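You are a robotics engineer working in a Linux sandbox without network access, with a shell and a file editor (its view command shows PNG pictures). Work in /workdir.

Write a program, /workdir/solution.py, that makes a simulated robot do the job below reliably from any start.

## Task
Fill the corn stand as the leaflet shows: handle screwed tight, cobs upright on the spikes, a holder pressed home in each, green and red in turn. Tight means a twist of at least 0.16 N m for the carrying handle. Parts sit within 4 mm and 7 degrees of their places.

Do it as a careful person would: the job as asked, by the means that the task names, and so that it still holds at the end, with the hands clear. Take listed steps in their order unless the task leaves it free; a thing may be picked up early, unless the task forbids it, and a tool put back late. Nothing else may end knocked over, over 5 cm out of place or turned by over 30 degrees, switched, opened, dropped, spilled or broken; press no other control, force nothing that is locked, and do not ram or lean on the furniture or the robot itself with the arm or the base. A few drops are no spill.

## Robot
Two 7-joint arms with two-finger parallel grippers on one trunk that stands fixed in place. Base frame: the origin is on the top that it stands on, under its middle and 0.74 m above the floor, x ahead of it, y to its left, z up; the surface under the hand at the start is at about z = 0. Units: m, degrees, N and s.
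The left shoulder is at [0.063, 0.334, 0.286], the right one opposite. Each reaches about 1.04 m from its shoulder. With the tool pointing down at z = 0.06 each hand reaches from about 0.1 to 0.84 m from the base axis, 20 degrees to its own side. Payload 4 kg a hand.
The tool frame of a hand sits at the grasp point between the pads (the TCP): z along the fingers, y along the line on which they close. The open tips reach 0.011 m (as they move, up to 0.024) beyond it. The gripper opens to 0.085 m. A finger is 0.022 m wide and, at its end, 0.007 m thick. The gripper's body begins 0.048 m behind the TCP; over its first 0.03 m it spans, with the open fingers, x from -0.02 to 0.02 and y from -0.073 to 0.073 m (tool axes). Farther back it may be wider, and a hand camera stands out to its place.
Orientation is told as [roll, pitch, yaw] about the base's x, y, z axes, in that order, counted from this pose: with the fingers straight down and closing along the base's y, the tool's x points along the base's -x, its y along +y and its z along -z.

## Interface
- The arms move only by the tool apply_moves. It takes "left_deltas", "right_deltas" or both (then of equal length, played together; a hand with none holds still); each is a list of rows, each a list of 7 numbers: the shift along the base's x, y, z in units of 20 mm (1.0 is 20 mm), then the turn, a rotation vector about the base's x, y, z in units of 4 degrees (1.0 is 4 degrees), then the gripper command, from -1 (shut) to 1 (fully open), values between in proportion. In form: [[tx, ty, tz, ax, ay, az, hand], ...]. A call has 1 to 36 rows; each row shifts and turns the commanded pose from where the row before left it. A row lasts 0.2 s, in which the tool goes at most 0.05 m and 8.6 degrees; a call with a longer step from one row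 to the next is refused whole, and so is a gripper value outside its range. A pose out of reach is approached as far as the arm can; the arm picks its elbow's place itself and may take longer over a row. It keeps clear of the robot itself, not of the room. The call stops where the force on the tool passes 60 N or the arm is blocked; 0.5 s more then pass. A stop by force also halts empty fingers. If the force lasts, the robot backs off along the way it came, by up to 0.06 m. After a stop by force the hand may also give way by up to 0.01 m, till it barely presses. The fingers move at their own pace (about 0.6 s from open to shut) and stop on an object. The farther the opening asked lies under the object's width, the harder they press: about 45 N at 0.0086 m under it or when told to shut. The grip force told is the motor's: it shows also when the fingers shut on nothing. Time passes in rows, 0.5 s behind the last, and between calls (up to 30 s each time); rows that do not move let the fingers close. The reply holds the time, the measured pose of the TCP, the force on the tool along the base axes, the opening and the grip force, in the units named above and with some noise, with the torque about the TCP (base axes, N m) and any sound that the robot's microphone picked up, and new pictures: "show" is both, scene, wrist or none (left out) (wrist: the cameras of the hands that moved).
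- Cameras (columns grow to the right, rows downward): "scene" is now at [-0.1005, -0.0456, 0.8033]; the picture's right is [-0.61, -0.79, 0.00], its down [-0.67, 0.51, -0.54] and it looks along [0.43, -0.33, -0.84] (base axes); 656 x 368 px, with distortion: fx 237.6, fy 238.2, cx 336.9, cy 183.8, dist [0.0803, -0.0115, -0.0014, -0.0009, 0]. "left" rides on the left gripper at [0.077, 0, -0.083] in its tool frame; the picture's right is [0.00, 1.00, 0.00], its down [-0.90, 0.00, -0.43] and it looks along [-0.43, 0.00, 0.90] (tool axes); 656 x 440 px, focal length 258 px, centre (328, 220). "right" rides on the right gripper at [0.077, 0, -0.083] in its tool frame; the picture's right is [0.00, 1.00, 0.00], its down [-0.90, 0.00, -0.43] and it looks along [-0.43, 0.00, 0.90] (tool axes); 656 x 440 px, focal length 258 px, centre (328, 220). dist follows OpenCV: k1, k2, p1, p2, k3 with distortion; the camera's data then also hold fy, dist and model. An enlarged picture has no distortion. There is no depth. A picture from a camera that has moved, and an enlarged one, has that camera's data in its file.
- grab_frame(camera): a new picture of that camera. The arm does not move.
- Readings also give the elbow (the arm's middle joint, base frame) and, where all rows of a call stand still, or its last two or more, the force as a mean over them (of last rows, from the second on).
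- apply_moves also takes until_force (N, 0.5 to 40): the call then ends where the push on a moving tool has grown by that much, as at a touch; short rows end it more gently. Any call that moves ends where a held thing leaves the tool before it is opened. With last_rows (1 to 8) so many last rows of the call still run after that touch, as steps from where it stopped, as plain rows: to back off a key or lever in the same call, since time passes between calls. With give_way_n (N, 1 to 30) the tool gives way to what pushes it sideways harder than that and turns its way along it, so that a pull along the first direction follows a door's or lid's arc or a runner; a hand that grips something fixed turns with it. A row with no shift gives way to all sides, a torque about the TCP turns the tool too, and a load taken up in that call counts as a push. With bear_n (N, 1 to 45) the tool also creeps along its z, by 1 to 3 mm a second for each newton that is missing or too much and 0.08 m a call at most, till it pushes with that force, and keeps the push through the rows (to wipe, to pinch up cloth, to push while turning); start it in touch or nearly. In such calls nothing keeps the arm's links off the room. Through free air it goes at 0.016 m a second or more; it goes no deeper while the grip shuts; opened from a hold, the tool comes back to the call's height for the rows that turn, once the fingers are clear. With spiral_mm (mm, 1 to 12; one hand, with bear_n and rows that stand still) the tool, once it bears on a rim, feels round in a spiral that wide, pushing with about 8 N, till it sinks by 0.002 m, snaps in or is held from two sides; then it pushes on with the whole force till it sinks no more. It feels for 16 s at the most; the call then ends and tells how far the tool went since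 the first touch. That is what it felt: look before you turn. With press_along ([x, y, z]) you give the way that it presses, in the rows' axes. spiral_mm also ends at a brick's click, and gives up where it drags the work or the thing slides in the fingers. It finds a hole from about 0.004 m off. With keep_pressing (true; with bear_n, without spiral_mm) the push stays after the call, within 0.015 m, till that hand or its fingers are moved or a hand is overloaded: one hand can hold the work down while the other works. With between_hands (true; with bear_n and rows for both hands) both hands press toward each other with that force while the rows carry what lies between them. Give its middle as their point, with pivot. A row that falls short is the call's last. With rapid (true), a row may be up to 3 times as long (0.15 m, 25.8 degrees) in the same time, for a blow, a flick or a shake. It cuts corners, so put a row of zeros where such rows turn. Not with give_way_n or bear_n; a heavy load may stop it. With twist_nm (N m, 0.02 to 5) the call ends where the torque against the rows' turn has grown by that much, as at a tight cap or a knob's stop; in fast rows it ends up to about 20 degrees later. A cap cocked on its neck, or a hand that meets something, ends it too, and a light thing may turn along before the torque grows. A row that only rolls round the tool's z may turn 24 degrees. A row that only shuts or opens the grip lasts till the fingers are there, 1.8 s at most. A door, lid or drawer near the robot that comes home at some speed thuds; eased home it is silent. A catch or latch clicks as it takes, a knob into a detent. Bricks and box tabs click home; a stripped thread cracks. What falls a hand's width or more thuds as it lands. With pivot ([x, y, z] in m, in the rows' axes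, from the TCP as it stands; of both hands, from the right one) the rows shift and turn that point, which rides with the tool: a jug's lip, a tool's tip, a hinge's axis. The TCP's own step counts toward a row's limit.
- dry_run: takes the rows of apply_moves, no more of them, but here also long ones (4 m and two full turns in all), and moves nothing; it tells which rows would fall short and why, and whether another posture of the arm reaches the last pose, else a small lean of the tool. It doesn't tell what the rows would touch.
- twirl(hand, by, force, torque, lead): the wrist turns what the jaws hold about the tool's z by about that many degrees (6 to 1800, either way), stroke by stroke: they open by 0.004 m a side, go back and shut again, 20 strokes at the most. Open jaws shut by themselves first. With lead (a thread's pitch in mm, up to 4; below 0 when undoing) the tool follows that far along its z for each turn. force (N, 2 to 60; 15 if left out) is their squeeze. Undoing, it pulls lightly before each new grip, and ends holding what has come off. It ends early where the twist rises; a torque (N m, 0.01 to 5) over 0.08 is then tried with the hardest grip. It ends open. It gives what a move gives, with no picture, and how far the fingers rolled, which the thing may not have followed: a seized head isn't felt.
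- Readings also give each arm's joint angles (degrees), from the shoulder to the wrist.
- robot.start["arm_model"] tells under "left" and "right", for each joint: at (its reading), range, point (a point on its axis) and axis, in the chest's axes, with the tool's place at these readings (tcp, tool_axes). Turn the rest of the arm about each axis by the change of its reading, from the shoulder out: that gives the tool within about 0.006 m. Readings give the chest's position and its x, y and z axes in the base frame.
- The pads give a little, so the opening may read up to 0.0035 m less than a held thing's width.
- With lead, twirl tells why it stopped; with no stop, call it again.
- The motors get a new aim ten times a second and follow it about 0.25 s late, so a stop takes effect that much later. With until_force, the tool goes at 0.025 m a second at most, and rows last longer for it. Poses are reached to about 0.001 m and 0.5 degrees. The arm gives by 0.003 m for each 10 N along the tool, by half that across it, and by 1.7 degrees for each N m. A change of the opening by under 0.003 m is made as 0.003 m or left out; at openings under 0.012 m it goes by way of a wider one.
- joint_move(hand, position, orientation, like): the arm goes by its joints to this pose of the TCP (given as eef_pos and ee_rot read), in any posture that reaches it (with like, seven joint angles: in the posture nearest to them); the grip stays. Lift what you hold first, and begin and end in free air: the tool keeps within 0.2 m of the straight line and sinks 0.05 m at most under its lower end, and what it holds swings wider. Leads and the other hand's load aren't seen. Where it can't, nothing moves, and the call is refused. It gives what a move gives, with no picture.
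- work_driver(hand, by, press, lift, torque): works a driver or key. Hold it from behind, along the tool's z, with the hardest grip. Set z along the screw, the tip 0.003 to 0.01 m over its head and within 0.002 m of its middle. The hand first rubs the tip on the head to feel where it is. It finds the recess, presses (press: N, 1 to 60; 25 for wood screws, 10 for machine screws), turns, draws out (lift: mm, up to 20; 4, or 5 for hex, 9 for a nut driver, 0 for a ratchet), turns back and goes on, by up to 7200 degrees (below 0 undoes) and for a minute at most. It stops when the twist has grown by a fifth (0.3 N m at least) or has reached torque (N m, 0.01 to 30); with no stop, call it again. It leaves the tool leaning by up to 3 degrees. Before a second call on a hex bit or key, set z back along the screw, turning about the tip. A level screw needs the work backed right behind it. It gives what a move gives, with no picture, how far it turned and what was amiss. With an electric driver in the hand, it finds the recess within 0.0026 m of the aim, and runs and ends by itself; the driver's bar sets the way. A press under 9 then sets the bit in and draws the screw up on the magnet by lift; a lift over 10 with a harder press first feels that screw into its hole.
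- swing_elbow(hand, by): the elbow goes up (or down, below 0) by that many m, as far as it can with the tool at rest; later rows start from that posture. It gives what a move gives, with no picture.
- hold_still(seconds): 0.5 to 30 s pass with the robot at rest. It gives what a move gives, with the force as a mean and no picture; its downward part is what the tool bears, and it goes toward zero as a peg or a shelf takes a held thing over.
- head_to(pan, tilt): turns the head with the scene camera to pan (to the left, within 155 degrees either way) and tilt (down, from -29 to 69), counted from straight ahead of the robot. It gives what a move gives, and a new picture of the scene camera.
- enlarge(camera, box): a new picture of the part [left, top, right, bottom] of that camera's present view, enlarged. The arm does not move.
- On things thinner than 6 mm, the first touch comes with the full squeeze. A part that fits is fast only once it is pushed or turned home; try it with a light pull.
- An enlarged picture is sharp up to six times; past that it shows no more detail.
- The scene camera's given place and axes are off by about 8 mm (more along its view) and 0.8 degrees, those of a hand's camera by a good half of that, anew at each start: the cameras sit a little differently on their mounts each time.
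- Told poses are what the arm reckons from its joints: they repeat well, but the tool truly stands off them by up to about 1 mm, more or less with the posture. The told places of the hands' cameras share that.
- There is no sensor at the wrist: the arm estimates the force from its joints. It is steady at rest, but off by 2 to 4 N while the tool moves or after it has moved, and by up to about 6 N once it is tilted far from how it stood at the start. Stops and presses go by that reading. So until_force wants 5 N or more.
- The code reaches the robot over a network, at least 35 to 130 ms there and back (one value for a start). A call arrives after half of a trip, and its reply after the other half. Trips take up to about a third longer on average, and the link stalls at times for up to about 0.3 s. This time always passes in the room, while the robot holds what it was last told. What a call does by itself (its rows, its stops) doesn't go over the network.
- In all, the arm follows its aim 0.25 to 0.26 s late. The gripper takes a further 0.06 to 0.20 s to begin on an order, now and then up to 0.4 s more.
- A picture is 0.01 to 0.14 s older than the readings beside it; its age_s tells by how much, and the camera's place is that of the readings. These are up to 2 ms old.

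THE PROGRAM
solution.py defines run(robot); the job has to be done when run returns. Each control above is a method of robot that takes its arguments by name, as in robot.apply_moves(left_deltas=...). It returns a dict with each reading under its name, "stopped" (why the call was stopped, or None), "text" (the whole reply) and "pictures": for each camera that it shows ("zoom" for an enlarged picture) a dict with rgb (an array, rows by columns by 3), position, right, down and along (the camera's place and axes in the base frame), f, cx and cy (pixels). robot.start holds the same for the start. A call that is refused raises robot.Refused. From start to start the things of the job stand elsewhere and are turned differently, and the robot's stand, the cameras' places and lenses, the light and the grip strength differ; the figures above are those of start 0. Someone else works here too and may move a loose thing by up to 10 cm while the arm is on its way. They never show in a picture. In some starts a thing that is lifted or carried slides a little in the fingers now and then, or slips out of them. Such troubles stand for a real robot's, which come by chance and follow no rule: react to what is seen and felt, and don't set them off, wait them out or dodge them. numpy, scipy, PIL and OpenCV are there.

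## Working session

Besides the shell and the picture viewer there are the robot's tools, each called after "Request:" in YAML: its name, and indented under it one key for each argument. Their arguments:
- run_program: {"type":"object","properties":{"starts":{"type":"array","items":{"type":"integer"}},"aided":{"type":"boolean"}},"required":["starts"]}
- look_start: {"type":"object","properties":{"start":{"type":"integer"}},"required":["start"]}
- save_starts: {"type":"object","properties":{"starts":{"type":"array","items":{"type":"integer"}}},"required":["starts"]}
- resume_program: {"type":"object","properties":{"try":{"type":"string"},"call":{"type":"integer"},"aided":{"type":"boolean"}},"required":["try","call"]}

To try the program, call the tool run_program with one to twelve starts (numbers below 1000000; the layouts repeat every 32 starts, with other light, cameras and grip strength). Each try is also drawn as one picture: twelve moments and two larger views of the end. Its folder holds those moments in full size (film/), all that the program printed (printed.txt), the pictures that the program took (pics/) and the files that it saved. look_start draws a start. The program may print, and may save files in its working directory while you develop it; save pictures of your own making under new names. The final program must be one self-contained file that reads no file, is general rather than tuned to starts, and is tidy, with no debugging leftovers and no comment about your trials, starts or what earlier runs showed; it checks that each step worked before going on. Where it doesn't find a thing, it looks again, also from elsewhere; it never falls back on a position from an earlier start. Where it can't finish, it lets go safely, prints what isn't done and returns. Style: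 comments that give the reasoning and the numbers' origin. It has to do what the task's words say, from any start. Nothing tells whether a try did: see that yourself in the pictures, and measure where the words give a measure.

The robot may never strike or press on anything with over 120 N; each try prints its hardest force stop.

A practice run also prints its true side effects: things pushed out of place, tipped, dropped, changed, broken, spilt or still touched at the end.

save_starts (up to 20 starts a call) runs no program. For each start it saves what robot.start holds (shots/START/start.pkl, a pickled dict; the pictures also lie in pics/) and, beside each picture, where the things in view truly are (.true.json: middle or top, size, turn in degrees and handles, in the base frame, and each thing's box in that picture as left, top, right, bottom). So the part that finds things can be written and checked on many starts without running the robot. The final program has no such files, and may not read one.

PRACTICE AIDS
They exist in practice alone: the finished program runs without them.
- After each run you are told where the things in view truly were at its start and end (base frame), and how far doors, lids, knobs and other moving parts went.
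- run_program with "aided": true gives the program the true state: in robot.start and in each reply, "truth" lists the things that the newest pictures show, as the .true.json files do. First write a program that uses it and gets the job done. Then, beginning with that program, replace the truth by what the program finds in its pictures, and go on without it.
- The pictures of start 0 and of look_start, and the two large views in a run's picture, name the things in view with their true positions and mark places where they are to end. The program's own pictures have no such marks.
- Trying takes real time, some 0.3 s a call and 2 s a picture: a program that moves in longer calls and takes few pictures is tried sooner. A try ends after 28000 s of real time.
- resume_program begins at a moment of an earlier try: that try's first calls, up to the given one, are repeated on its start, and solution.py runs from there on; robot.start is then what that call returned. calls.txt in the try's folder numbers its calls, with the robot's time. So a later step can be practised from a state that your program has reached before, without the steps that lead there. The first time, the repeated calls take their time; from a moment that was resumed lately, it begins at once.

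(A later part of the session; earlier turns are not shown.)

```bash
cd /workdir && cat src/e_plan.py
```

```text
# ---------------------------------------------------------------------------------------------
# Planning
# ---------------------------------------------------------------------------------------------
RISE = 0.09         # the hand comes and goes straight from this high: a cob then clears the others
SKIM = 0.002        # the least height of a fingertip over the floor; poses are good to 1 mm
WIDTH = {"handle": 0.0314, "cob": 0.042, "green": 0.0156, "red": 0.0156}

# A pose in which the hand works, with its opening, how much it is disliked, and the joint angles
# at RISE over it.
Stop = namedtuple("Stop", "pose opening cost posture", defaults=[None])


def pinch(rotation, point, width, inset, edge=0.0):
    """The pose that has a point between the pads: inset behind the tips, edge along the tool's x."""
    return make_pose(rotation, point - rotation @ [edge, 0.0, tip_reach(width) - inset])


def over_floor(pose, floor, width, opening):
    """The pose, raised till the fingertips clear the floor all the way from open to shut."""
    corners = np.array([(x, side * (gap / 2 + 0.007), tip_reach(gap)) for x in (-PAD_HALF, PAD_HALF)
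                        for side in (-1, 1) for gap in (width, opening)])
    return shifted(pose, max(floor + SKIM - transform(pose, corners)[:, 2].min(), 0.0) * UP)


def lying_grasp(part, rotation, opening):
    """The pose that takes a lying part across its body."""
    width = WIDTH[part.kind]
    if part.kind in COLOURS:
        # A corner of the pads goes 6 mm past the axis, and their edge stays 7 mm from the foot:
        # pads that caught the wider flange would let the holder swivel.
        along = rotation[:, 2] @ part.axis
        down = unit(rotation[:, 2] - along * part.axis)
        square = rotation[:, 2] @ down
        corner = 0.007 + (2 * PAD_HALF * square if along < 0 else 0.0137 * along / square)
        pose = pinch(rotation, part.foot + corner * part.axis + 0.006 * down, width, 0.0,
                     np.sign(rotation[:, 0] @ down) * PAD_HALF)
    else:
        height = 0.05 if part.kind == "cob" else BELLY["handle"]
        pose = pinch(rotation, part.foot + height * part.axis, width, 0.012)
    return over_floor(pose, part.foot[2] - part.shape[0][0], width, opening)


def seating_grasps(part):
    """The grasps from which a part can be set down upright."""
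    width = WIDTH[part.kind]
    opening = width + 0.016
    if not part.upright:
        # What the hand does not lean here, it must lean at the seat; 30 degrees suits both.
        return [Stop(lying_grasp(part, leaning(bearing(part.axis), -lean), opening), opening,
                     abs(lean - 30) / 20) for lean in range(10, 51, 5)]
    # The pads cover the part's top end. Only a hand straight over the handle can screw it in.
    height, inset, leans = {
        "handle": (BELLY["handle"], 0.019, [0]),
        "cob": (0.053, 0.015, [0, 20, -20, 35, -35, 50]),
    }.get(part.kind, (0.023, 0.011, [0, 20, 40]))
    point = part.foot + height * part.axis
    return [Stop(pinch(leaning(side, lean), point, width, inset), opening, abs(lean - 2) / 15)
            for lean in leans for side in range(0, 360, 15)]


def shifting_grasps(part):
    """The grasps that are only good for laying a lying part down elsewhere.

    Wedged against something, it may leave room for the fingers only aslant or end to end.
    """
    width, direction = WIDTH[part.kind], bearing(part.axis)
    opening = 2 * part.radius + 0.007
    grasps = [Stop(lying_grasp(part, turn(heading(direction), roll) @ leaning(direction + side, lean),
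                               opening), opening, abs(lean) / 30 + abs(roll) / 5)
              for side in (0, 180) for lean in range(-45, 46, 15) for roll in (-10, 0, 10)]
    ends = rings(part.shape, part.foot, part.axis).reshape(-1, 3)
    for skew, lean in itertools.product(range(0, 360, 15), (0, -20, 20, -35, 35)):
        if abs(wrap(skew, 180)) in (15, 30, 45, 90):
            rotation = leaning(direction + skew, lean)
            across = (np.vstack([ends, part.nose]) - part.middle) @ rotation[:, 1]
            middle = part.middle + rotation[:, 1] * (across.max() + across.min()) / 2
            opening = np.ptp(across) + 0.008
            pose = over_floor(pinch(rotation, middle, width, 0.015), part.foot[2] - part.shape[0][0],
                              opening - 0.012 if skew % 90 == 0 else width, min(opening, FULLY_OPEN))
            grasps += [Stop(pose, opening, 4 + abs(lean) / 15)] * int(opening < FULLY_OPEN)
    return grasps


def setting(held, foot, side):
    """The pose that has the held part upright at a place, with the camera toward a bearing."""
    rotation = leaning(side, np.degrees(np.arctan2(held.axis[0], -held.axis[2])))
    return make_pose(rotation, foot - rotation @ held.foot)


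class Planner:
    """Chooses grasps, postures and ways that the arm reaches and that keep off the room."""

    def __init__(self, kinematics, room):
        self.kinematics, self.room = kinematics, room
        self.failures = 0       # of the step in hand; they make the choice stray from the best

    def clearance(self, obstacles, q, opening, held=None):
        """The least gap between the obstacles and the hand, what it holds and the forearm."""
        pose, elbow, wrist = self.kinematics.forward(q)
        spine = np.linspace(pose[:3, 3], wrist, 8)
        gap = prism_distance(obstacles, np.linspace(wrist, elbow, 6)).min() - 0.07
        local = hand_points(round(opening * 1000))
        if held:
            local = np.vstack([local, held.points()])
            spine = np.vstack([spine, transform(pose, held.nose)])
        points = transform(pose, local)
        near = obstacles[prism_distance(obstacles, spine).min(axis=1) < 0.14]
        gaps = prism_distance(near, points).min(axis=0, initial=0.04)
        # The fingertips may skim the table. The rest needs a berth that grows with its distance
        # from them, as errors of angle do.
        distance = norm(local - 0.02 * UP)
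        gaps = np.minimum(gaps, points[:, 2] + 0.01) - 0.04 * np.maximum(distance - 0.03, 0)
        return min(gap, gaps.min())

    def usable(self, stop, obstacles, rise=RISE):
        """The stop in each posture that reaches it from above, dearer if it is tight or cramped."""
        for q in self.kinematics.postures(stop.pose):
            above = self.kinematics.continued(q, shifted(stop.pose, rise * UP))
            # With the wrist nearly straight, the tool can't follow a line.
            if above is None or min(abs(q[5]), abs(above[5])) < 10 or q[5] * above[5] < 0:
                continue
            gap = min(self.clearance(obstacles, at, stop.opening) for at in (q, above))
            if gap > 0.0005:
                spare = np.min([(at - self.kinematics.low, self.kinematics.high - at)
                                for at in (q, above)])
                cost = stop.cost + 6 * ramp(gap, 0.010, 0.0) ** 2 + ramp(spare, 10, 0)
                yield stop._replace(cost=cost, posture=above)

    def best(self, stops, joints):
        """The cheapest stop, counting the way to it, or None."""
        chance = np.random.default_rng(self.failures)
        priced = [stop._replace(cost=stop.cost + np.abs(stop.posture - joints).max() / 120
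                                + max(self.failures - 1, 0) * chance.random()) for stop in stops]
        return min(priced, key=lambda stop: stop.cost, default=None)

    def choose(self, stops, obstacles, joints, rise=RISE):
        return self.best([way for stop in stops for way in self.usable(stop, obstacles, rise)], joints)

    def set_down(self, held, foot, joints, obstacles):
        """How to set a held part upright at a place and let go of it, or None."""
        stops = [Stop(setting(held, foot, side), WIDTH[held.kind] + 0.010, 0.0)
                 for side in range(0, 360, 10)]
        return self.choose(stops, obstacles, joints)

    def take(self, part, foot, joints):
        """How to take a part so that it can be set upright at a place, or None."""
        obstacles = self.room.obstacles(part)
        endings, options = {}, []
        for grasp in seating_grasps(part):
            for stop in self.usable(grasp, obstacles):
                held = part.moved(np.linalg.inv(stop.pose))
                lean = round(held.axis[0], 2)
                if lean not in endings:
                    endings[lean] = self.set_down(held, foot, joints, obstacles)
                if endings[lean]:
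                    options.append(stop._replace(cost=stop.cost + endings[lean].cost))
        return self.best(options, joints)

    def order(self, seats):
        """The order in which to fill seats: last is the one that its neighbours hinder least."""
        def cost(seat):
            others = [other for other in rest if other != seat] + self.room.filled
            stop = self.set_down(held, self.room.seated(seat).foot, np.zeros(7),
                                 self.room.obstacles(None, others))
            return stop.cost if stop else np.inf

        kind, rest, order = seats[0][0], list(seats), []
        sample = resting(kind, np.zeros(3), 0.0, 0.0 if kind in COLOURS else None)
        held = sample.moved(np.linalg.inv(min(seating_grasps(sample), key=lambda s: s.cost).pose))
        while rest:
            order.insert(0, min(rest, key=cost))
            rest.remove(order[0])
        return order

    def awkwardness(self, part, seats=None):
        """The cost of the best grasp from which a part could be seated."""
        obstacles = self.room.obstacles(part, seats)
        return min((stop.cost for grasp in seating_grasps(part)
                    for stop in self.usable(grasp, obstacles)), default=np.inf)

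    def shifting(self, part, joints):
        """How to take a lying part in any way at all, or None."""
        return self.choose(shifting_grasps(part), self.room.obstacles(part), joints)

    def lay_down(self, part, grasp, joints):
        """Where to lay a part, as it lay in this grasp, so that it is easy to seat; or None."""
        obstacles, options = self.room.obstacles(), []
        below = at_height(part.middle, part.foot[2] - part.shape[0][0])
        for spot, yaw in itertools.product(self.room.free_spots()[:12], range(0, 360, 30)):
            motion = turn_about(below, turn(UP, yaw), spot - below)
            stops = list(self.usable(grasp._replace(pose=motion @ grasp.pose, cost=0.0), obstacles))
            later = self.awkwardness(part.moved(motion), ALL_SEATS) if stops else np.inf
            options += [stop._replace(cost=stop.cost + 2 * later) for stop in stops if later < 3]
        return self.best(options, joints)

    def viewpoint(self, point, joints, held, sides=range(0, 360, 30), slant=0.0, distance=0.36):
        """Where to look down on a point, so that it shows well above the fingers, or None."""
        stops = []
        for side, extra in itertools.product(sides, (0, 10, -10, 20, -20, 30)):
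            rotation = leaning(side, slant + extra + 10)
            eye = point - distance * leaning(side, slant + extra)[:, 2]
            stops.append(Stop(make_pose(rotation, eye - rotation @ CAMERA_AT), FULLY_OPEN,
                              abs(extra) / 10))
        obstacles = self.room.obstacles()
        ways = [way for stop in stops for way in self.usable(stop, obstacles, 0.0)
                if self.clearance(obstacles, way.posture, FULLY_OPEN, held) > 0.015]
        return self.best(ways, joints)

    def route(self, start, goal, opening, held):
        """Postures that lead from one to the other clear of the room: direct, or by higher ones."""
        def raised(q, height):
            above = self.kinematics.continued(q, shifted(self.kinematics.forward(q)[0], height * UP))
            return [] if above is None else [above]

        def hanging(q):
            return [np.array([q[0], 8.0, 0.0, 92.0, 0.0, 80.0, q[6]])]      # tool down, 0.34 m up

        obstacles = self.room.obstacles()
        ends = [self.clearance(obstacles, q, opening, held) - 0.003 for q in (start, goal)]
        leaving, arriving = ([[], raised(q, 0.07), raised(q, 0.15), raised(q, 0.1) + hanging(q)]
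                             for q in (start, goal))
        ways = [[start, *a, *b, *c[::-1], goal]
                for a, b, c in itertools.product(leaving, ([], hanging((start + goal) / 2)), arriving)]
        for way in sorted(ways, key=lambda w: (np.abs(np.diff(w, axis=0)).max(axis=1) + 10).sum()):
            path = np.vstack([np.linspace(a, b, int(np.abs(b - a).max() / 3) + 2)
                              for a, b in zip(way, way[1:])])
            if all(self.clearance(obstacles, q, opening, held) > min(0.02, *ends) for q in path):
                return [q for a, b in zip(way, way[1:]) for q in self.legs(a, b)]
        raise Trouble("no clear way for the arm")

    def legs(self, start, goal):
        """Halve a move by the joints till it neither bulges nor sags more than the robot allows."""
        track = np.array([self.kinematics.forward(q)[0][:3, 3] for q in np.linspace(start, goal, 9)])
        bulge = norm(track - np.linspace(track[0], track[-1], 9)).max()
        if bulge < 0.12 and track[:, 2].min() > track[[0, -1], 2].min() - 0.025:
            return [goal]
        return self.legs(start, (start + goal) / 2) + self.legs((start + goal) / 2, goal)
```

```bash
cd /workdir && cat src/f_job.py && cat dev/wrap.py dev/x_stud.py
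```

```text
# ---------------------------------------------------------------------------------------------
# The job
# ---------------------------------------------------------------------------------------------
HANDLE_SEAT = ("handle", 0)
COB_SEATS = [("cob", spike) for spike in range(8)]
HOLDER_SEATS = [(COLOURS[spike % 2], spike) for spike in range(8)]
ALL_SEATS = [HANDLE_SEAT, *COB_SEATS, *HOLDER_SEATS]

TOUCH = 9.0         # N: about twice the error of the force reading while the tool moves
TWIST = 0.26        # N m: the 0.16 asked for, with room for the error of that reading
PUSH = {"handle": 6.0, "cob": 20.0, "green": 45.0, "red": 45.0}     # push fits take up to 45 N
# How far over its place a part is stopped if it misses the stud's, its own or the cob's bore.
MOUTH = {"handle": 0.011, "cob": SPIKE_TOP - PLATE_TOP, "green": PIN_LENGTH, "red": PIN_LENGTH}


def around(thing, margin):
    """Points that frame a thing with a level margin."""
    return np.array([thing.surface() + margin * way for way in (EX, EY, -EX, -EY)])


class Job:
    def __init__(self, robot):
        self.robot = robot
        self.arm = Arm(robot, "right")
        self.kinematics = Kinematics(robot.start)
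        self.room = Room(self.kinematics.shoulder)
        self.planner = Planner(self.kinematics, self.room)
        self.camera = Camera()
        self.first_view = self.view_of(robot.start["pictures"]["right"])
        self.calibrated = False
        self.held = None        # the part in the fingers, in the tool frame
        self.grasp = None       # where it was taken

    # ---- Moving ------------------------------------------------------------------------------
    def check_hold(self, stopped=None):
        if self.held and ("left the tool" in (stopped or "") or self.arm.opening < 0.008):
            kind, self.held = self.held.kind, None
            raise Trouble(f"the {kind} part slipped out of the fingers")

    def check_arrival(self, stopped):
        self.check_hold(stopped)
        if stopped or norm(difference(self.arm.aim, self.arm.pose)[0]) > 0.004:
            self.arm.aim = self.arm.pose
            raise Trouble(stopped or "the arm fell short")

    def is_over(self, stop, rise=RISE):
        """Whether only a small correction is left to the pose over a stop."""
        shift, _ = difference(self.arm.aim, shifted(stop.pose, rise * UP))
        return norm(shift) < 0.02 and np.abs(stop.posture - self.arm.joints).max() < 20

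    def travel(self, stop, rise=RISE):
        """Go to the pose over a stop."""
        goal = shifted(stop.pose, rise * UP)
        if self.is_over(stop, rise):
            return self.check_arrival(self.arm.line(goal))
        way = self.planner.route(self.arm.joints, stop.posture, self.arm.opening, self.held)
        for q in way[:-1]:
            self.check_arrival(self.arm.swing(self.kinematics.forward(q)[0], q))
        self.check_arrival(self.arm.swing(goal, stop.posture))

    def lower(self, goal):
        """Go down to a pose, slowly at the end; gives whether a touch ended the move before."""
        for pose, step in ((shifted(goal, 0.02 * UP), 0.005), (goal, 0.002)):
            if pose[2, 3] < self.arm.aim[2, 3]:
                stopped = self.arm.line(pose, step, until_force=TOUCH)
                self.check_hold(stopped)
                if stopped:
                    return True
        return False

    def rise(self, height=RISE):
        self.check_arrival(self.arm.line(shifted(self.arm.aim, height * UP), 0.012))

    def press(self, force, unloaded, **options):
        """Push straight down with a force, then ease off till the hand barely presses."""
        still = np.zeros(3)
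        self.arm.rows(still, still, 8, bear_n=force, press_along=[0, 0, -1], **options)
        for _ in range(5):
            load = self.arm.force[2] - unloaded[2]
            if load < 6:
                break
            # The arm gives by 0.15 to 0.3 mm for each newton, so this never turns into a pull.
            self.arm.rows(0.00015 * load * UP, still, 2)
        self.arm.aim = self.arm.pose

    def let_go(self, opening):
        self.held = None
        self.arm.grip(opening)
        self.rise()

    def park_left_arm(self):
        """Fold the left arm over its own base, above everything on the top and out of the way."""
        left = Arm(self.robot, "left")
        base = self.kinematics.shoulder * [1, -1, 0]
        rotation, position = left.aim[:3, :3], left.aim[:3, 3]
        swung = turn(UP, 20 - bearing(position - base)) @ rotation
        for goal in (make_pose(rotation, at_height(position, 0.38)),
                     make_pose(swung, at_height(base + 0.36 * heading(20), 0.38))):
            if left.line(goal, 0.045) or norm(difference(goal, left.pose)[0]) > 0.05:
                raise Trouble("the left arm is not out of the way")

    # ---- Looking -----------------------------------------------------------------------------
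    def view_of(self, picture):
        return View(self.camera, picture, self.arm.pose, self.arm.opening)

    def look(self, points=None):
        """A picture of the hand camera: whole, or enlarged to these points."""
        if points is None:
            return self.view_of(self.robot.grab_frame(camera="right")["pictures"]["right"])
        # The camera rides on the tool, so any earlier view tells where in the picture a point is.
        first = self.first_view
        pixels = first.project(transform(first.tool @ np.linalg.inv(self.arm.pose),
                                         points.reshape(-1, 3)))
        box = np.clip([pixels.min(axis=0) - 12, pixels.max(axis=0) + 12], 0, first.size[::-1])
        reply = self.robot.enlarge(camera="right", box=box.astype(int).ravel().tolist())
        return self.view_of(reply["pictures"]["zoom"])

    def survey(self):
        """Pictures of the whole top from an arc over it; each repeat is from other places."""
        self.arm.grip(FULLY_OPEN)
        repeat = self.planner.failures
        sides = np.array([50, 20, -10, -40, -65, -90]) + 11 * (repeat % 2)
        radius = (0.46, 0.46, 0.54, 0.36)[repeat % 4]
        places = list(zip(sides, itertools.cycle((10, 25))))
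        views = []
        for side, lean in places[::1 if self.arm.joints[0] > -20 else -1]:
            rotation = leaning(side, lean)
            eye = at_height(self.kinematics.shoulder + radius * heading(side), 0.5)
            place = Stop(make_pose(rotation, eye - rotation @ CAMERA_AT), FULLY_OPEN, 0.0)
            stop = self.planner.choose([place], self.room.obstacles(), np.zeros(7), 0.0)
            if stop:
                self.travel(stop, 0.0)
                views.append(self.look())
        return views

    def map_room(self):
        """Find everything anew. The first time, the camera has to be calibrated for it."""
        views = self.survey()
        if not self.calibrated:
            self.camera.balance(views)
            self.room.map_furniture(views)
            self.room.map_parts(views, ALL_SEATS[:1])
            self.calibrate_camera(views)
        self.room.map_furniture(views)
        self.room.map_parts(views, ALL_SEATS)

    def calibrate_camera(self, survey):
        """Look at the stand from all round; near views tell the camera's place, far ones its turn."""
        stand, close = self.room.stand, []
        outward = bearing(stand.middle - self.kinematics.shoulder)
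        for side, slant, nearest in ((-110, 15, 0.26), (-50, -10, 0.26), (0, 20, 0.38),
                                     (50, -10, 0.26), (110, 15, 0.26)):
            sides = outward + side + np.array([0, -15, 15])
            stops = (self.planner.viewpoint(stand.middle, self.arm.joints, None, sides, slant,
                                            nearest + more) for more in (0.0, 0.05, 0.1, 0.15))
            stop = next(filter(None, stops), None)
            if stop:
                self.travel(stop, 0.0)
                close.append(self.look(stand.surface()))
        farthest = max(needed(close, "view of the stand"), key=lambda view: view.eye[2])
        local = fit([farthest], stand, 0.03, shifts=(EX, EY, UP))
        yaw = wrap(bearing(self.room.align_stand(farthest, local).pose[:3, 0]), 45)
        stand = replace(stand, pose=make_pose(turn(UP, yaw), stand.middle))
        # The second round finds the spikes that the first one took for hidden by the fingers.
        for _ in range(2):
            self.camera.mount, stand, miss = calibrate(
                close + self.room.showing(survey, stand.middle), stand)
            for view in close + survey:
                view.forget()
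        if miss > 0.0008:
            self.camera.mount = np.eye(4)
            raise Trouble("the views of the stand disagree")
        self.room.slabs["stand"], self.calibrated = stand, True

    def inspect_stand(self):
        """Measure the stand from straight above; gives that view."""
        for _ in range(3):
            stand = self.room.stand
            stop = self.planner.viewpoint(stand.middle, self.arm.joints, self.held)
            self.travel(needed(stop, "view of the stand"), 0.0)
            view = self.look(around(stand, 0.015))
            if self.room.measure_stand(view):
                return view
            self.room.place_slab([self.look()], "stand")
        raise Trouble("the stand doesn't show")

    def shows_seated(self, view, seat):
        """Whether a view from above has the part in its seat; the task allows 4 mm."""
        wanted = self.room.seated(seat)
        found = fit([view], wanted, 0.006)
        return seen(found) and norm(found.foot - wanted.foot) < 0.003

    def look_again(self, part):
        """Measure a loose part from just over it."""
        view = self.look(around(part, 0.02))
        if part.kind == "handle":
            # Its knob has the block's colour from here, so this view only tells that it is there.
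            found = replace(part, match=fit([view], part, 0.002).match)
        else:
            found = best_fit([view], [part], 0.009)
        if not seen(found):
            raise Trouble(f"the {part.kind} part is not where it was seen")
        self.room.loose[self.room.loose.index(part)] = found
        return found

    def measure_held(self):
        """See how the part sits in the fingers. It can slide and swivel only along the pads."""
        part = self.held.moved(self.arm.pose)
        view = self.look(around(part, 0.012))
        x, y, z = view.tool[:3, :3].T
        found = fit([view], part, 0.009, shifts=(x, z), spins=(y,))
        if part.kind in COLOURS and seen(found):
            self.held = found.moved(np.linalg.inv(view.tool))

    def stand_in_place(self):
        """Whether the stand shows where it is mapped, as far as it can be seen from here."""
        pairs = self.room.landmarks(self.look(around(self.room.stand, 0.03)))
        return np.sum(norm(pairs[:, 0] - pairs[:, 1]) < 0.0025) > len(pairs) / 2

    def find_near(self, part):
        """Put a part on the map that is about here."""
        self.travel(needed(self.planner.viewpoint(part.middle, self.arm.joints, None), "view"), 0.0)
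        found = self.room.find_parts([self.look(around(part, 0.06))], part.kind, [part.upright])
        self.room.loose.append(needed(found, "part where it was put down")[0])

    # ---- Handling ----------------------------------------------------------------------------
    def pick(self, part, plan):
        """Take a part up, with the grasp that plan gives for it as it is seen last."""
        grasp = needed(plan(part), "grasp")
        for _ in range(3):
            self.arm.grip(grasp.opening)
            self.travel(grasp)
            part = self.look_again(part)
            grasp = needed(plan(part), "grasp")
            if self.is_over(grasp):
                break
        self.arm.jaws = grasp.opening
        self.travel(grasp)
        if self.lower(grasp.pose) and self.arm.pose[2, 3] > grasp.pose[2, 3] + 0.002:
            raise Trouble("the hand met something on its way down")
        self.arm.grip(0.0)
        # The pads have centred the part and turned it square to them.
        held, flat = part.moved(np.linalg.inv(self.arm.pose)), np.array([1, 0, 1])
        self.held = replace(held, foot=held.foot * flat, axis=unit(held.axis * flat))
        self.grasp = grasp
        self.room.loose.remove(part)
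        self.check_hold()
        self.rise()
        return part

    def put_down(self, stop):
        self.travel(stop)
        self.lower(stop.pose)
        self.let_go(stop.opening)

    def shift(self, part):
        """Put a part that can't be seated from where it is on a free spot."""
        if part.kind in COLOURS and not part.upright:
            part = self.pick(part, lambda p: self.planner.shifting(p, self.arm.joints))
            stop = self.planner.lay_down(part, self.grasp, self.arm.joints)
        else:
            spot = needed(self.room.free_spots(), "free spot")[0]
            self.pick(part, lambda p: self.planner.take(p, spot, self.arm.joints))
            stop = self.planner.set_down(self.held, spot, self.arm.joints, self.room.obstacles())
        placed = self.held.moved(needed(stop, "free spot").pose)
        self.put_down(stop)
        self.find_near(placed)

    def insert(self, seat):
        """Carry the held part over its seat and push it in."""
        def go_over():
            stop = self.planner.set_down(self.held, self.room.seated(seat).foot, self.arm.joints,
                                         self.room.obstacles())
            self.travel(needed(stop, "way into the seat"))
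            return stop

        kind = seat[0]
        for _ in range(3):
            go_over()
            if not self.stand_in_place():
                self.inspect_stand()
                go_over()
            self.measure_held()
            stop = go_over()
            unloaded = self.arm.force
            self.lower(stop.pose)
            if self.arm.pose[2, 3] - stop.pose[2, 3] < MOUTH[kind] - 0.003:
                self.press(PUSH[kind], unloaded)
                return stop
            self.rise(stop.pose[2, 3] + RISE - self.arm.aim[2, 3])
        raise Trouble(f"the {kind} part doesn't go into its seat")

    def screw_tight(self):
        """Turn the handle till the twist is there. Its thread is about four turns long."""
        self.held = None
        for _ in range(5):
            self.arm.reading = self.robot.twirl(hand="right", by=720, force=30, torque=TWIST,
                                                lead=THREAD_PITCH_MM)
            self.arm.aim, self.arm.jaws = self.arm.pose, self.arm.opening
            if "torque asked" in self.arm.reading["text"]:
                return
        raise Trouble("the handle doesn't get tight")

    # ---- The steps ---------------------------------------------------------------------------
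    def fill(self, seat):
        """Bring a loose part of the right kind into a seat, and see that it is there."""
        kind = seat[0]

        def plan(part):
            return self.planner.take(part, self.room.seated(seat).foot, self.arm.joints)

        def candidates():
            parts = [part for part in self.room.loose if part.kind == kind]
            return sorted(needed(parts, kind + " part"), key=self.planner.awkwardness)

        part = next(filter(plan, candidates()), None)
        if part is None:
            self.shift(candidates()[0])
            part = self.room.loose[-1]
        self.pick(part, plan)
        stop = self.insert(seat)
        if kind == "handle":
            self.screw_tight()
        self.let_go(stop.opening)
        self.room.filled.append(seat)
        if not self.shows_seated(self.inspect_stand(), seat):
            self.room.filled.remove(seat)
            raise Trouble(f"the {kind} part doesn't show in its seat")

    def free_holders(self):
        """Move the holders that the hand could not get at once the cobs stand beside them."""
        for part in list(self.room.loose):
            if (part.kind in COLOURS and self.room.stand.covers(part.middle, -0.08)
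                    and self.planner.awkwardness(part, ALL_SEATS) > 4
                    and self.planner.shifting(part, self.arm.joints)):
                self.shift(part)

    def back_off(self):
        """Get the hand clear and empty; what it still holds goes back where it was taken."""
        if not self.held:
            self.arm.grip(max(self.arm.jaws, min(self.arm.opening + 0.008, FULLY_OPEN)))
        self.arm.line(shifted(self.arm.aim, np.clip(0.3 - self.arm.aim[2, 3], 0, RISE) * UP), 0.012)
        if self.held and self.arm.opening > 0.008:
            self.put_down(self.grasp)
        self.held = None

    def persist(self, step, *arguments):
        """Do a step; after any trouble, back off, find everything anew and do it again."""
        for self.planner.failures in range(8):
            try:
                if self.planner.failures:
                    self.back_off()
                    if step != self.map_room:
                        self.map_room()
                return step(*arguments)
            except (Trouble, self.robot.Refused) as trouble:
                print("Trouble:", trouble)
        raise Trouble("giving up")

    def work(self):
        self.park_left_arm()
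        self.persist(self.map_room)
        self.persist(self.fill, HANDLE_SEAT)
        self.persist(self.free_holders)
        for seats in (COB_SEATS, HOLDER_SEATS):
            for seat in self.planner.order(seats):
                self.persist(self.fill, seat)


def run(robot):
    job = Job(robot)
    try:
        job.work()
        print("Done.")
    except Trouble as trouble:
        print("Not done:", trouble, [seat for seat in ALL_SEATS if seat not in job.room.filled])


# ======================= development wrapper =======================
import pickle, sys, time, traceback, copy
np.set_printoptions(precision=4, suppress=True, linewidth=200)
_run = run
_L = []; _M = []; _F = []; _D = [0]; _J = []
def _fmt(x):
    if isinstance(x, Part): return '%s(%s %s m%.2f)' % (x.kind, (x.foot*1000).round(1), x.axis.round(3), x.match)
    if isinstance(x, Slab): return '%s(%s %.1f m%.2f)' % (x.kind, (x.middle[:2]*1000).round(1), bearing(x.pose[:3, 0]), x.match)
    if isinstance(x, Stop): return 'Stop(%s z%s cam%.0f op%.0f c%.1f)' % ((x.pose[:3, 3]*1000).round(1), x.pose[:3, 2].round(2), bearing(x.pose[:3, 0]), x.opening*1000, x.cost)
    if isinstance(x, View): return 'view'
    if callable(x): return getattr(x, '__name__', '?')
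    if isinstance(x, np.ndarray): return str((x[:3, 3]*1000).round(1)) if x.shape == (4, 4) else str(x) if x.size < 8 else '[..]'
    if isinstance(x, list): return '[%d]' % len(x)
    return str(x)
def _log(*a):
    _F[0].write('%6.0f %s%s\n' % (_J[0].arm.reading.get('t', 0) if _J else 0, ' '*_D[0], ' '.join(map(_fmt, a)))); _F[0].flush()
def _trace(name):
    f = getattr(Job, name)
    def g(self, *a, **k):
        big = name in _BIG
        if big: _log('>'+name, *a)
        _D[0] += 1
        try: r = f(self, *a, **k)
        except Exception as e:
            _D[0] -= 1; _log('!'+name, repr(e)[:200]); raise
        _D[0] -= 1
        arm = self.arm; extra = []
        if name in ('lower', 'press', 'rise', 'screw_tight'): extra = ['at', arm.pose, 'F', arm.force.round(0), 'op %.1f' % (arm.opening*1000)]
        if name in ('measure_held', 'pick'): extra = ['held', self.held]
        if name in ('inspect_stand', 'calibrate_camera'): extra = [self.room.stand]
        if name == 'calibrate_camera': extra += [self.camera.mount]
        _log(name, *(() if big else a), '->', r, *extra)
        if name == 'map_room':
            for x in [*self.room.slabs.values(), *self.room.loose]: _log('     ', x)
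        return r
    g.__name__ = name
    setattr(Job, name, g)
_BIG = ('fill', 'shift', 'insert', 'map_room', 'back_off', 'pick', 'press_home', 'tighten')
for _n in (*_BIG, 'lower', 'press', 'rise', 'calibrate_camera', 'inspect_stand', 'shows_seated', 'look_again', 'measure_held', 'locate_seat', 'screw_tight', 'put_down', 'travel'):
    if hasattr(Job, _n): _trace(_n)
_fit = fit
def fit(views, thing, *a, **k):
    r = _fit(views, thing, *a, **k); c = sys._getframe(1).f_code.co_name
    if hasattr(Job, c): _log('fit', c, r, 'd', ((r.middle-thing.middle)*1000).round(1))
    return r
class _Robot:
    def __init__(s, r): s.r = r; s.n = 0
    def __getattr__(s, k):
        f = getattr(s.r, k)
        if k in ('start', 'Refused'): return f
        def g(*a, **kw):
            s.n += 1
            if k == 'joint_move':
                A = _J[0].arm; q0 = A.joints; t0 = A.reading['t']; like = np.array(kw['like'])
                try: r = f(*a, **kw)
                except Exception:
                    s.n -= 1; _M.append((q0, like, None, 0, 0)); _log('JM refused', q0.round(0), like.round(0)); raise
                q1 = np.array(r['right_joint angles']); e = norm(np.array(r['right_eef_pos'])-kw['position']); _M.append((q0, like, q1, r['t']-t0, e))
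                if np.abs(q1-like).max() > 12 or e > .003: _log('JM odd', q0.round(0), like.round(0), q1.round(0), 'dt %.1f e %.1f' % (r['t']-t0, e*1000))
            else: r = f(*a, **kw)
            if r.get('stopped') and 'as much as' not in r['stopped']: _log('STOP', k, r['stopped'][:150])
            snd = [l for l in r['text'].splitlines() if 'sound' in l.lower() or 'heard' in l.lower()]
            if snd: _log('SOUND', snd[0])
            if k == 'twirl' or 'spiral_mm' in kw: _log(k, ' | '.join(r['text'].splitlines()[-4:]))
            if k in ('grab_frame', 'enlarge'):
                J = _J[0]; fr = sys._getframe(1); st = []
                while fr: st.append(fr.f_code.co_name); fr = fr.f_back
                tag = [x for x in st if x != 'g'][1]
                _L.append(dict(tag=tag, call=s.n, tool=J.arm.pose, opening=J.arm.opening, truth=r.get('truth'), mount=J.camera.mount, gains=J.camera.gains,
                               held=J.held and vars(J.held), filled=list(J.room.filled), slabs={k: v.pose for k, v in J.room.slabs.items()}, loose=[vars(p) for p in J.room.loose], scenery=list(J.room.scenery), joints=J.arm.joints))
                _log('PIC', s.n, tag)
            return r
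        return g
_init = Job.__init__
def _i(self, robot): _init(self, robot); _J[:] = [self]
Job.__init__ = _i
def run(robot):
    _F[:] = [open('log.txt', 'w')]; t = time.process_time()
    try: _run(_Robot(robot))
    except Exception: traceback.print_exc(limit=-3, file=sys.stdout)
    pickle.dump(_L, open('log.pkl', 'wb')); pickle.dump(_M, open('jm.pkl', 'wb'))
    print('t %.0f cpu %.0f pics %d' % (_J[0].arm.reading['t'], time.process_time()-t, len(_L)))
def _run(robot):
    J=Job(robot); J.park_left_arm(); J.map_room(); P=J.planner; R=J.room; A=J.arm; J.inspect_stand()
    foot=R.seated(HANDLE_SEAT).foot
    J.pick(R.loose[0],lambda p:P.take(p,foot,A.joints))
    st=P.set_down(J.held,foot,A.joints,R.obstacles()); J.travel(st); F0=A.force
    def rel(): return ((A.pose[:3,3]-st.pose[:3,3])@st.pose[:3,:3]*1000).round(1),(A.force-F0).round(0)
    for ax,off,sp in((1,0,0),(1,2,0),(1,3,0),(1,4,0),(1,5.5,0),(1,0,1),(1,5.5,1),(0,3,0),(0,5,1)):
        g=shifted(st.pose,off/1000*st.pose[:3,ax]); A.line(shifted(g,.025*UP),.005); J.lower(g); a=rel()
        A.rows(np.zeros(3),np.zeros(3),8,bear_n=10,**({'spiral_mm':6} if sp else {})); print(ax,off,sp,*a,*rel(),(A.reading['stopped'] or '')[-90:]); A.aim=A.pose
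        A.line(shifted(A.aim,.03*UP),.005); A.swing(shifted(st.pose,.04*UP),A.joints)
    J.lower(st.pose)
    for k in range(4):
        s=A.rows(np.zeros(3),-UP*50.,7,bear_n=6); A.aim=A.pose; a=rel()
        s2=A.line(shifted(A.aim,.006*UP),.0005,until_force=8); print('turn',*a,'pull',bool(s2),*rel())
        J.lower(shifted(A.aim,-.01*UP))
    A.grip(.05); J.held=None; J.rise()
```

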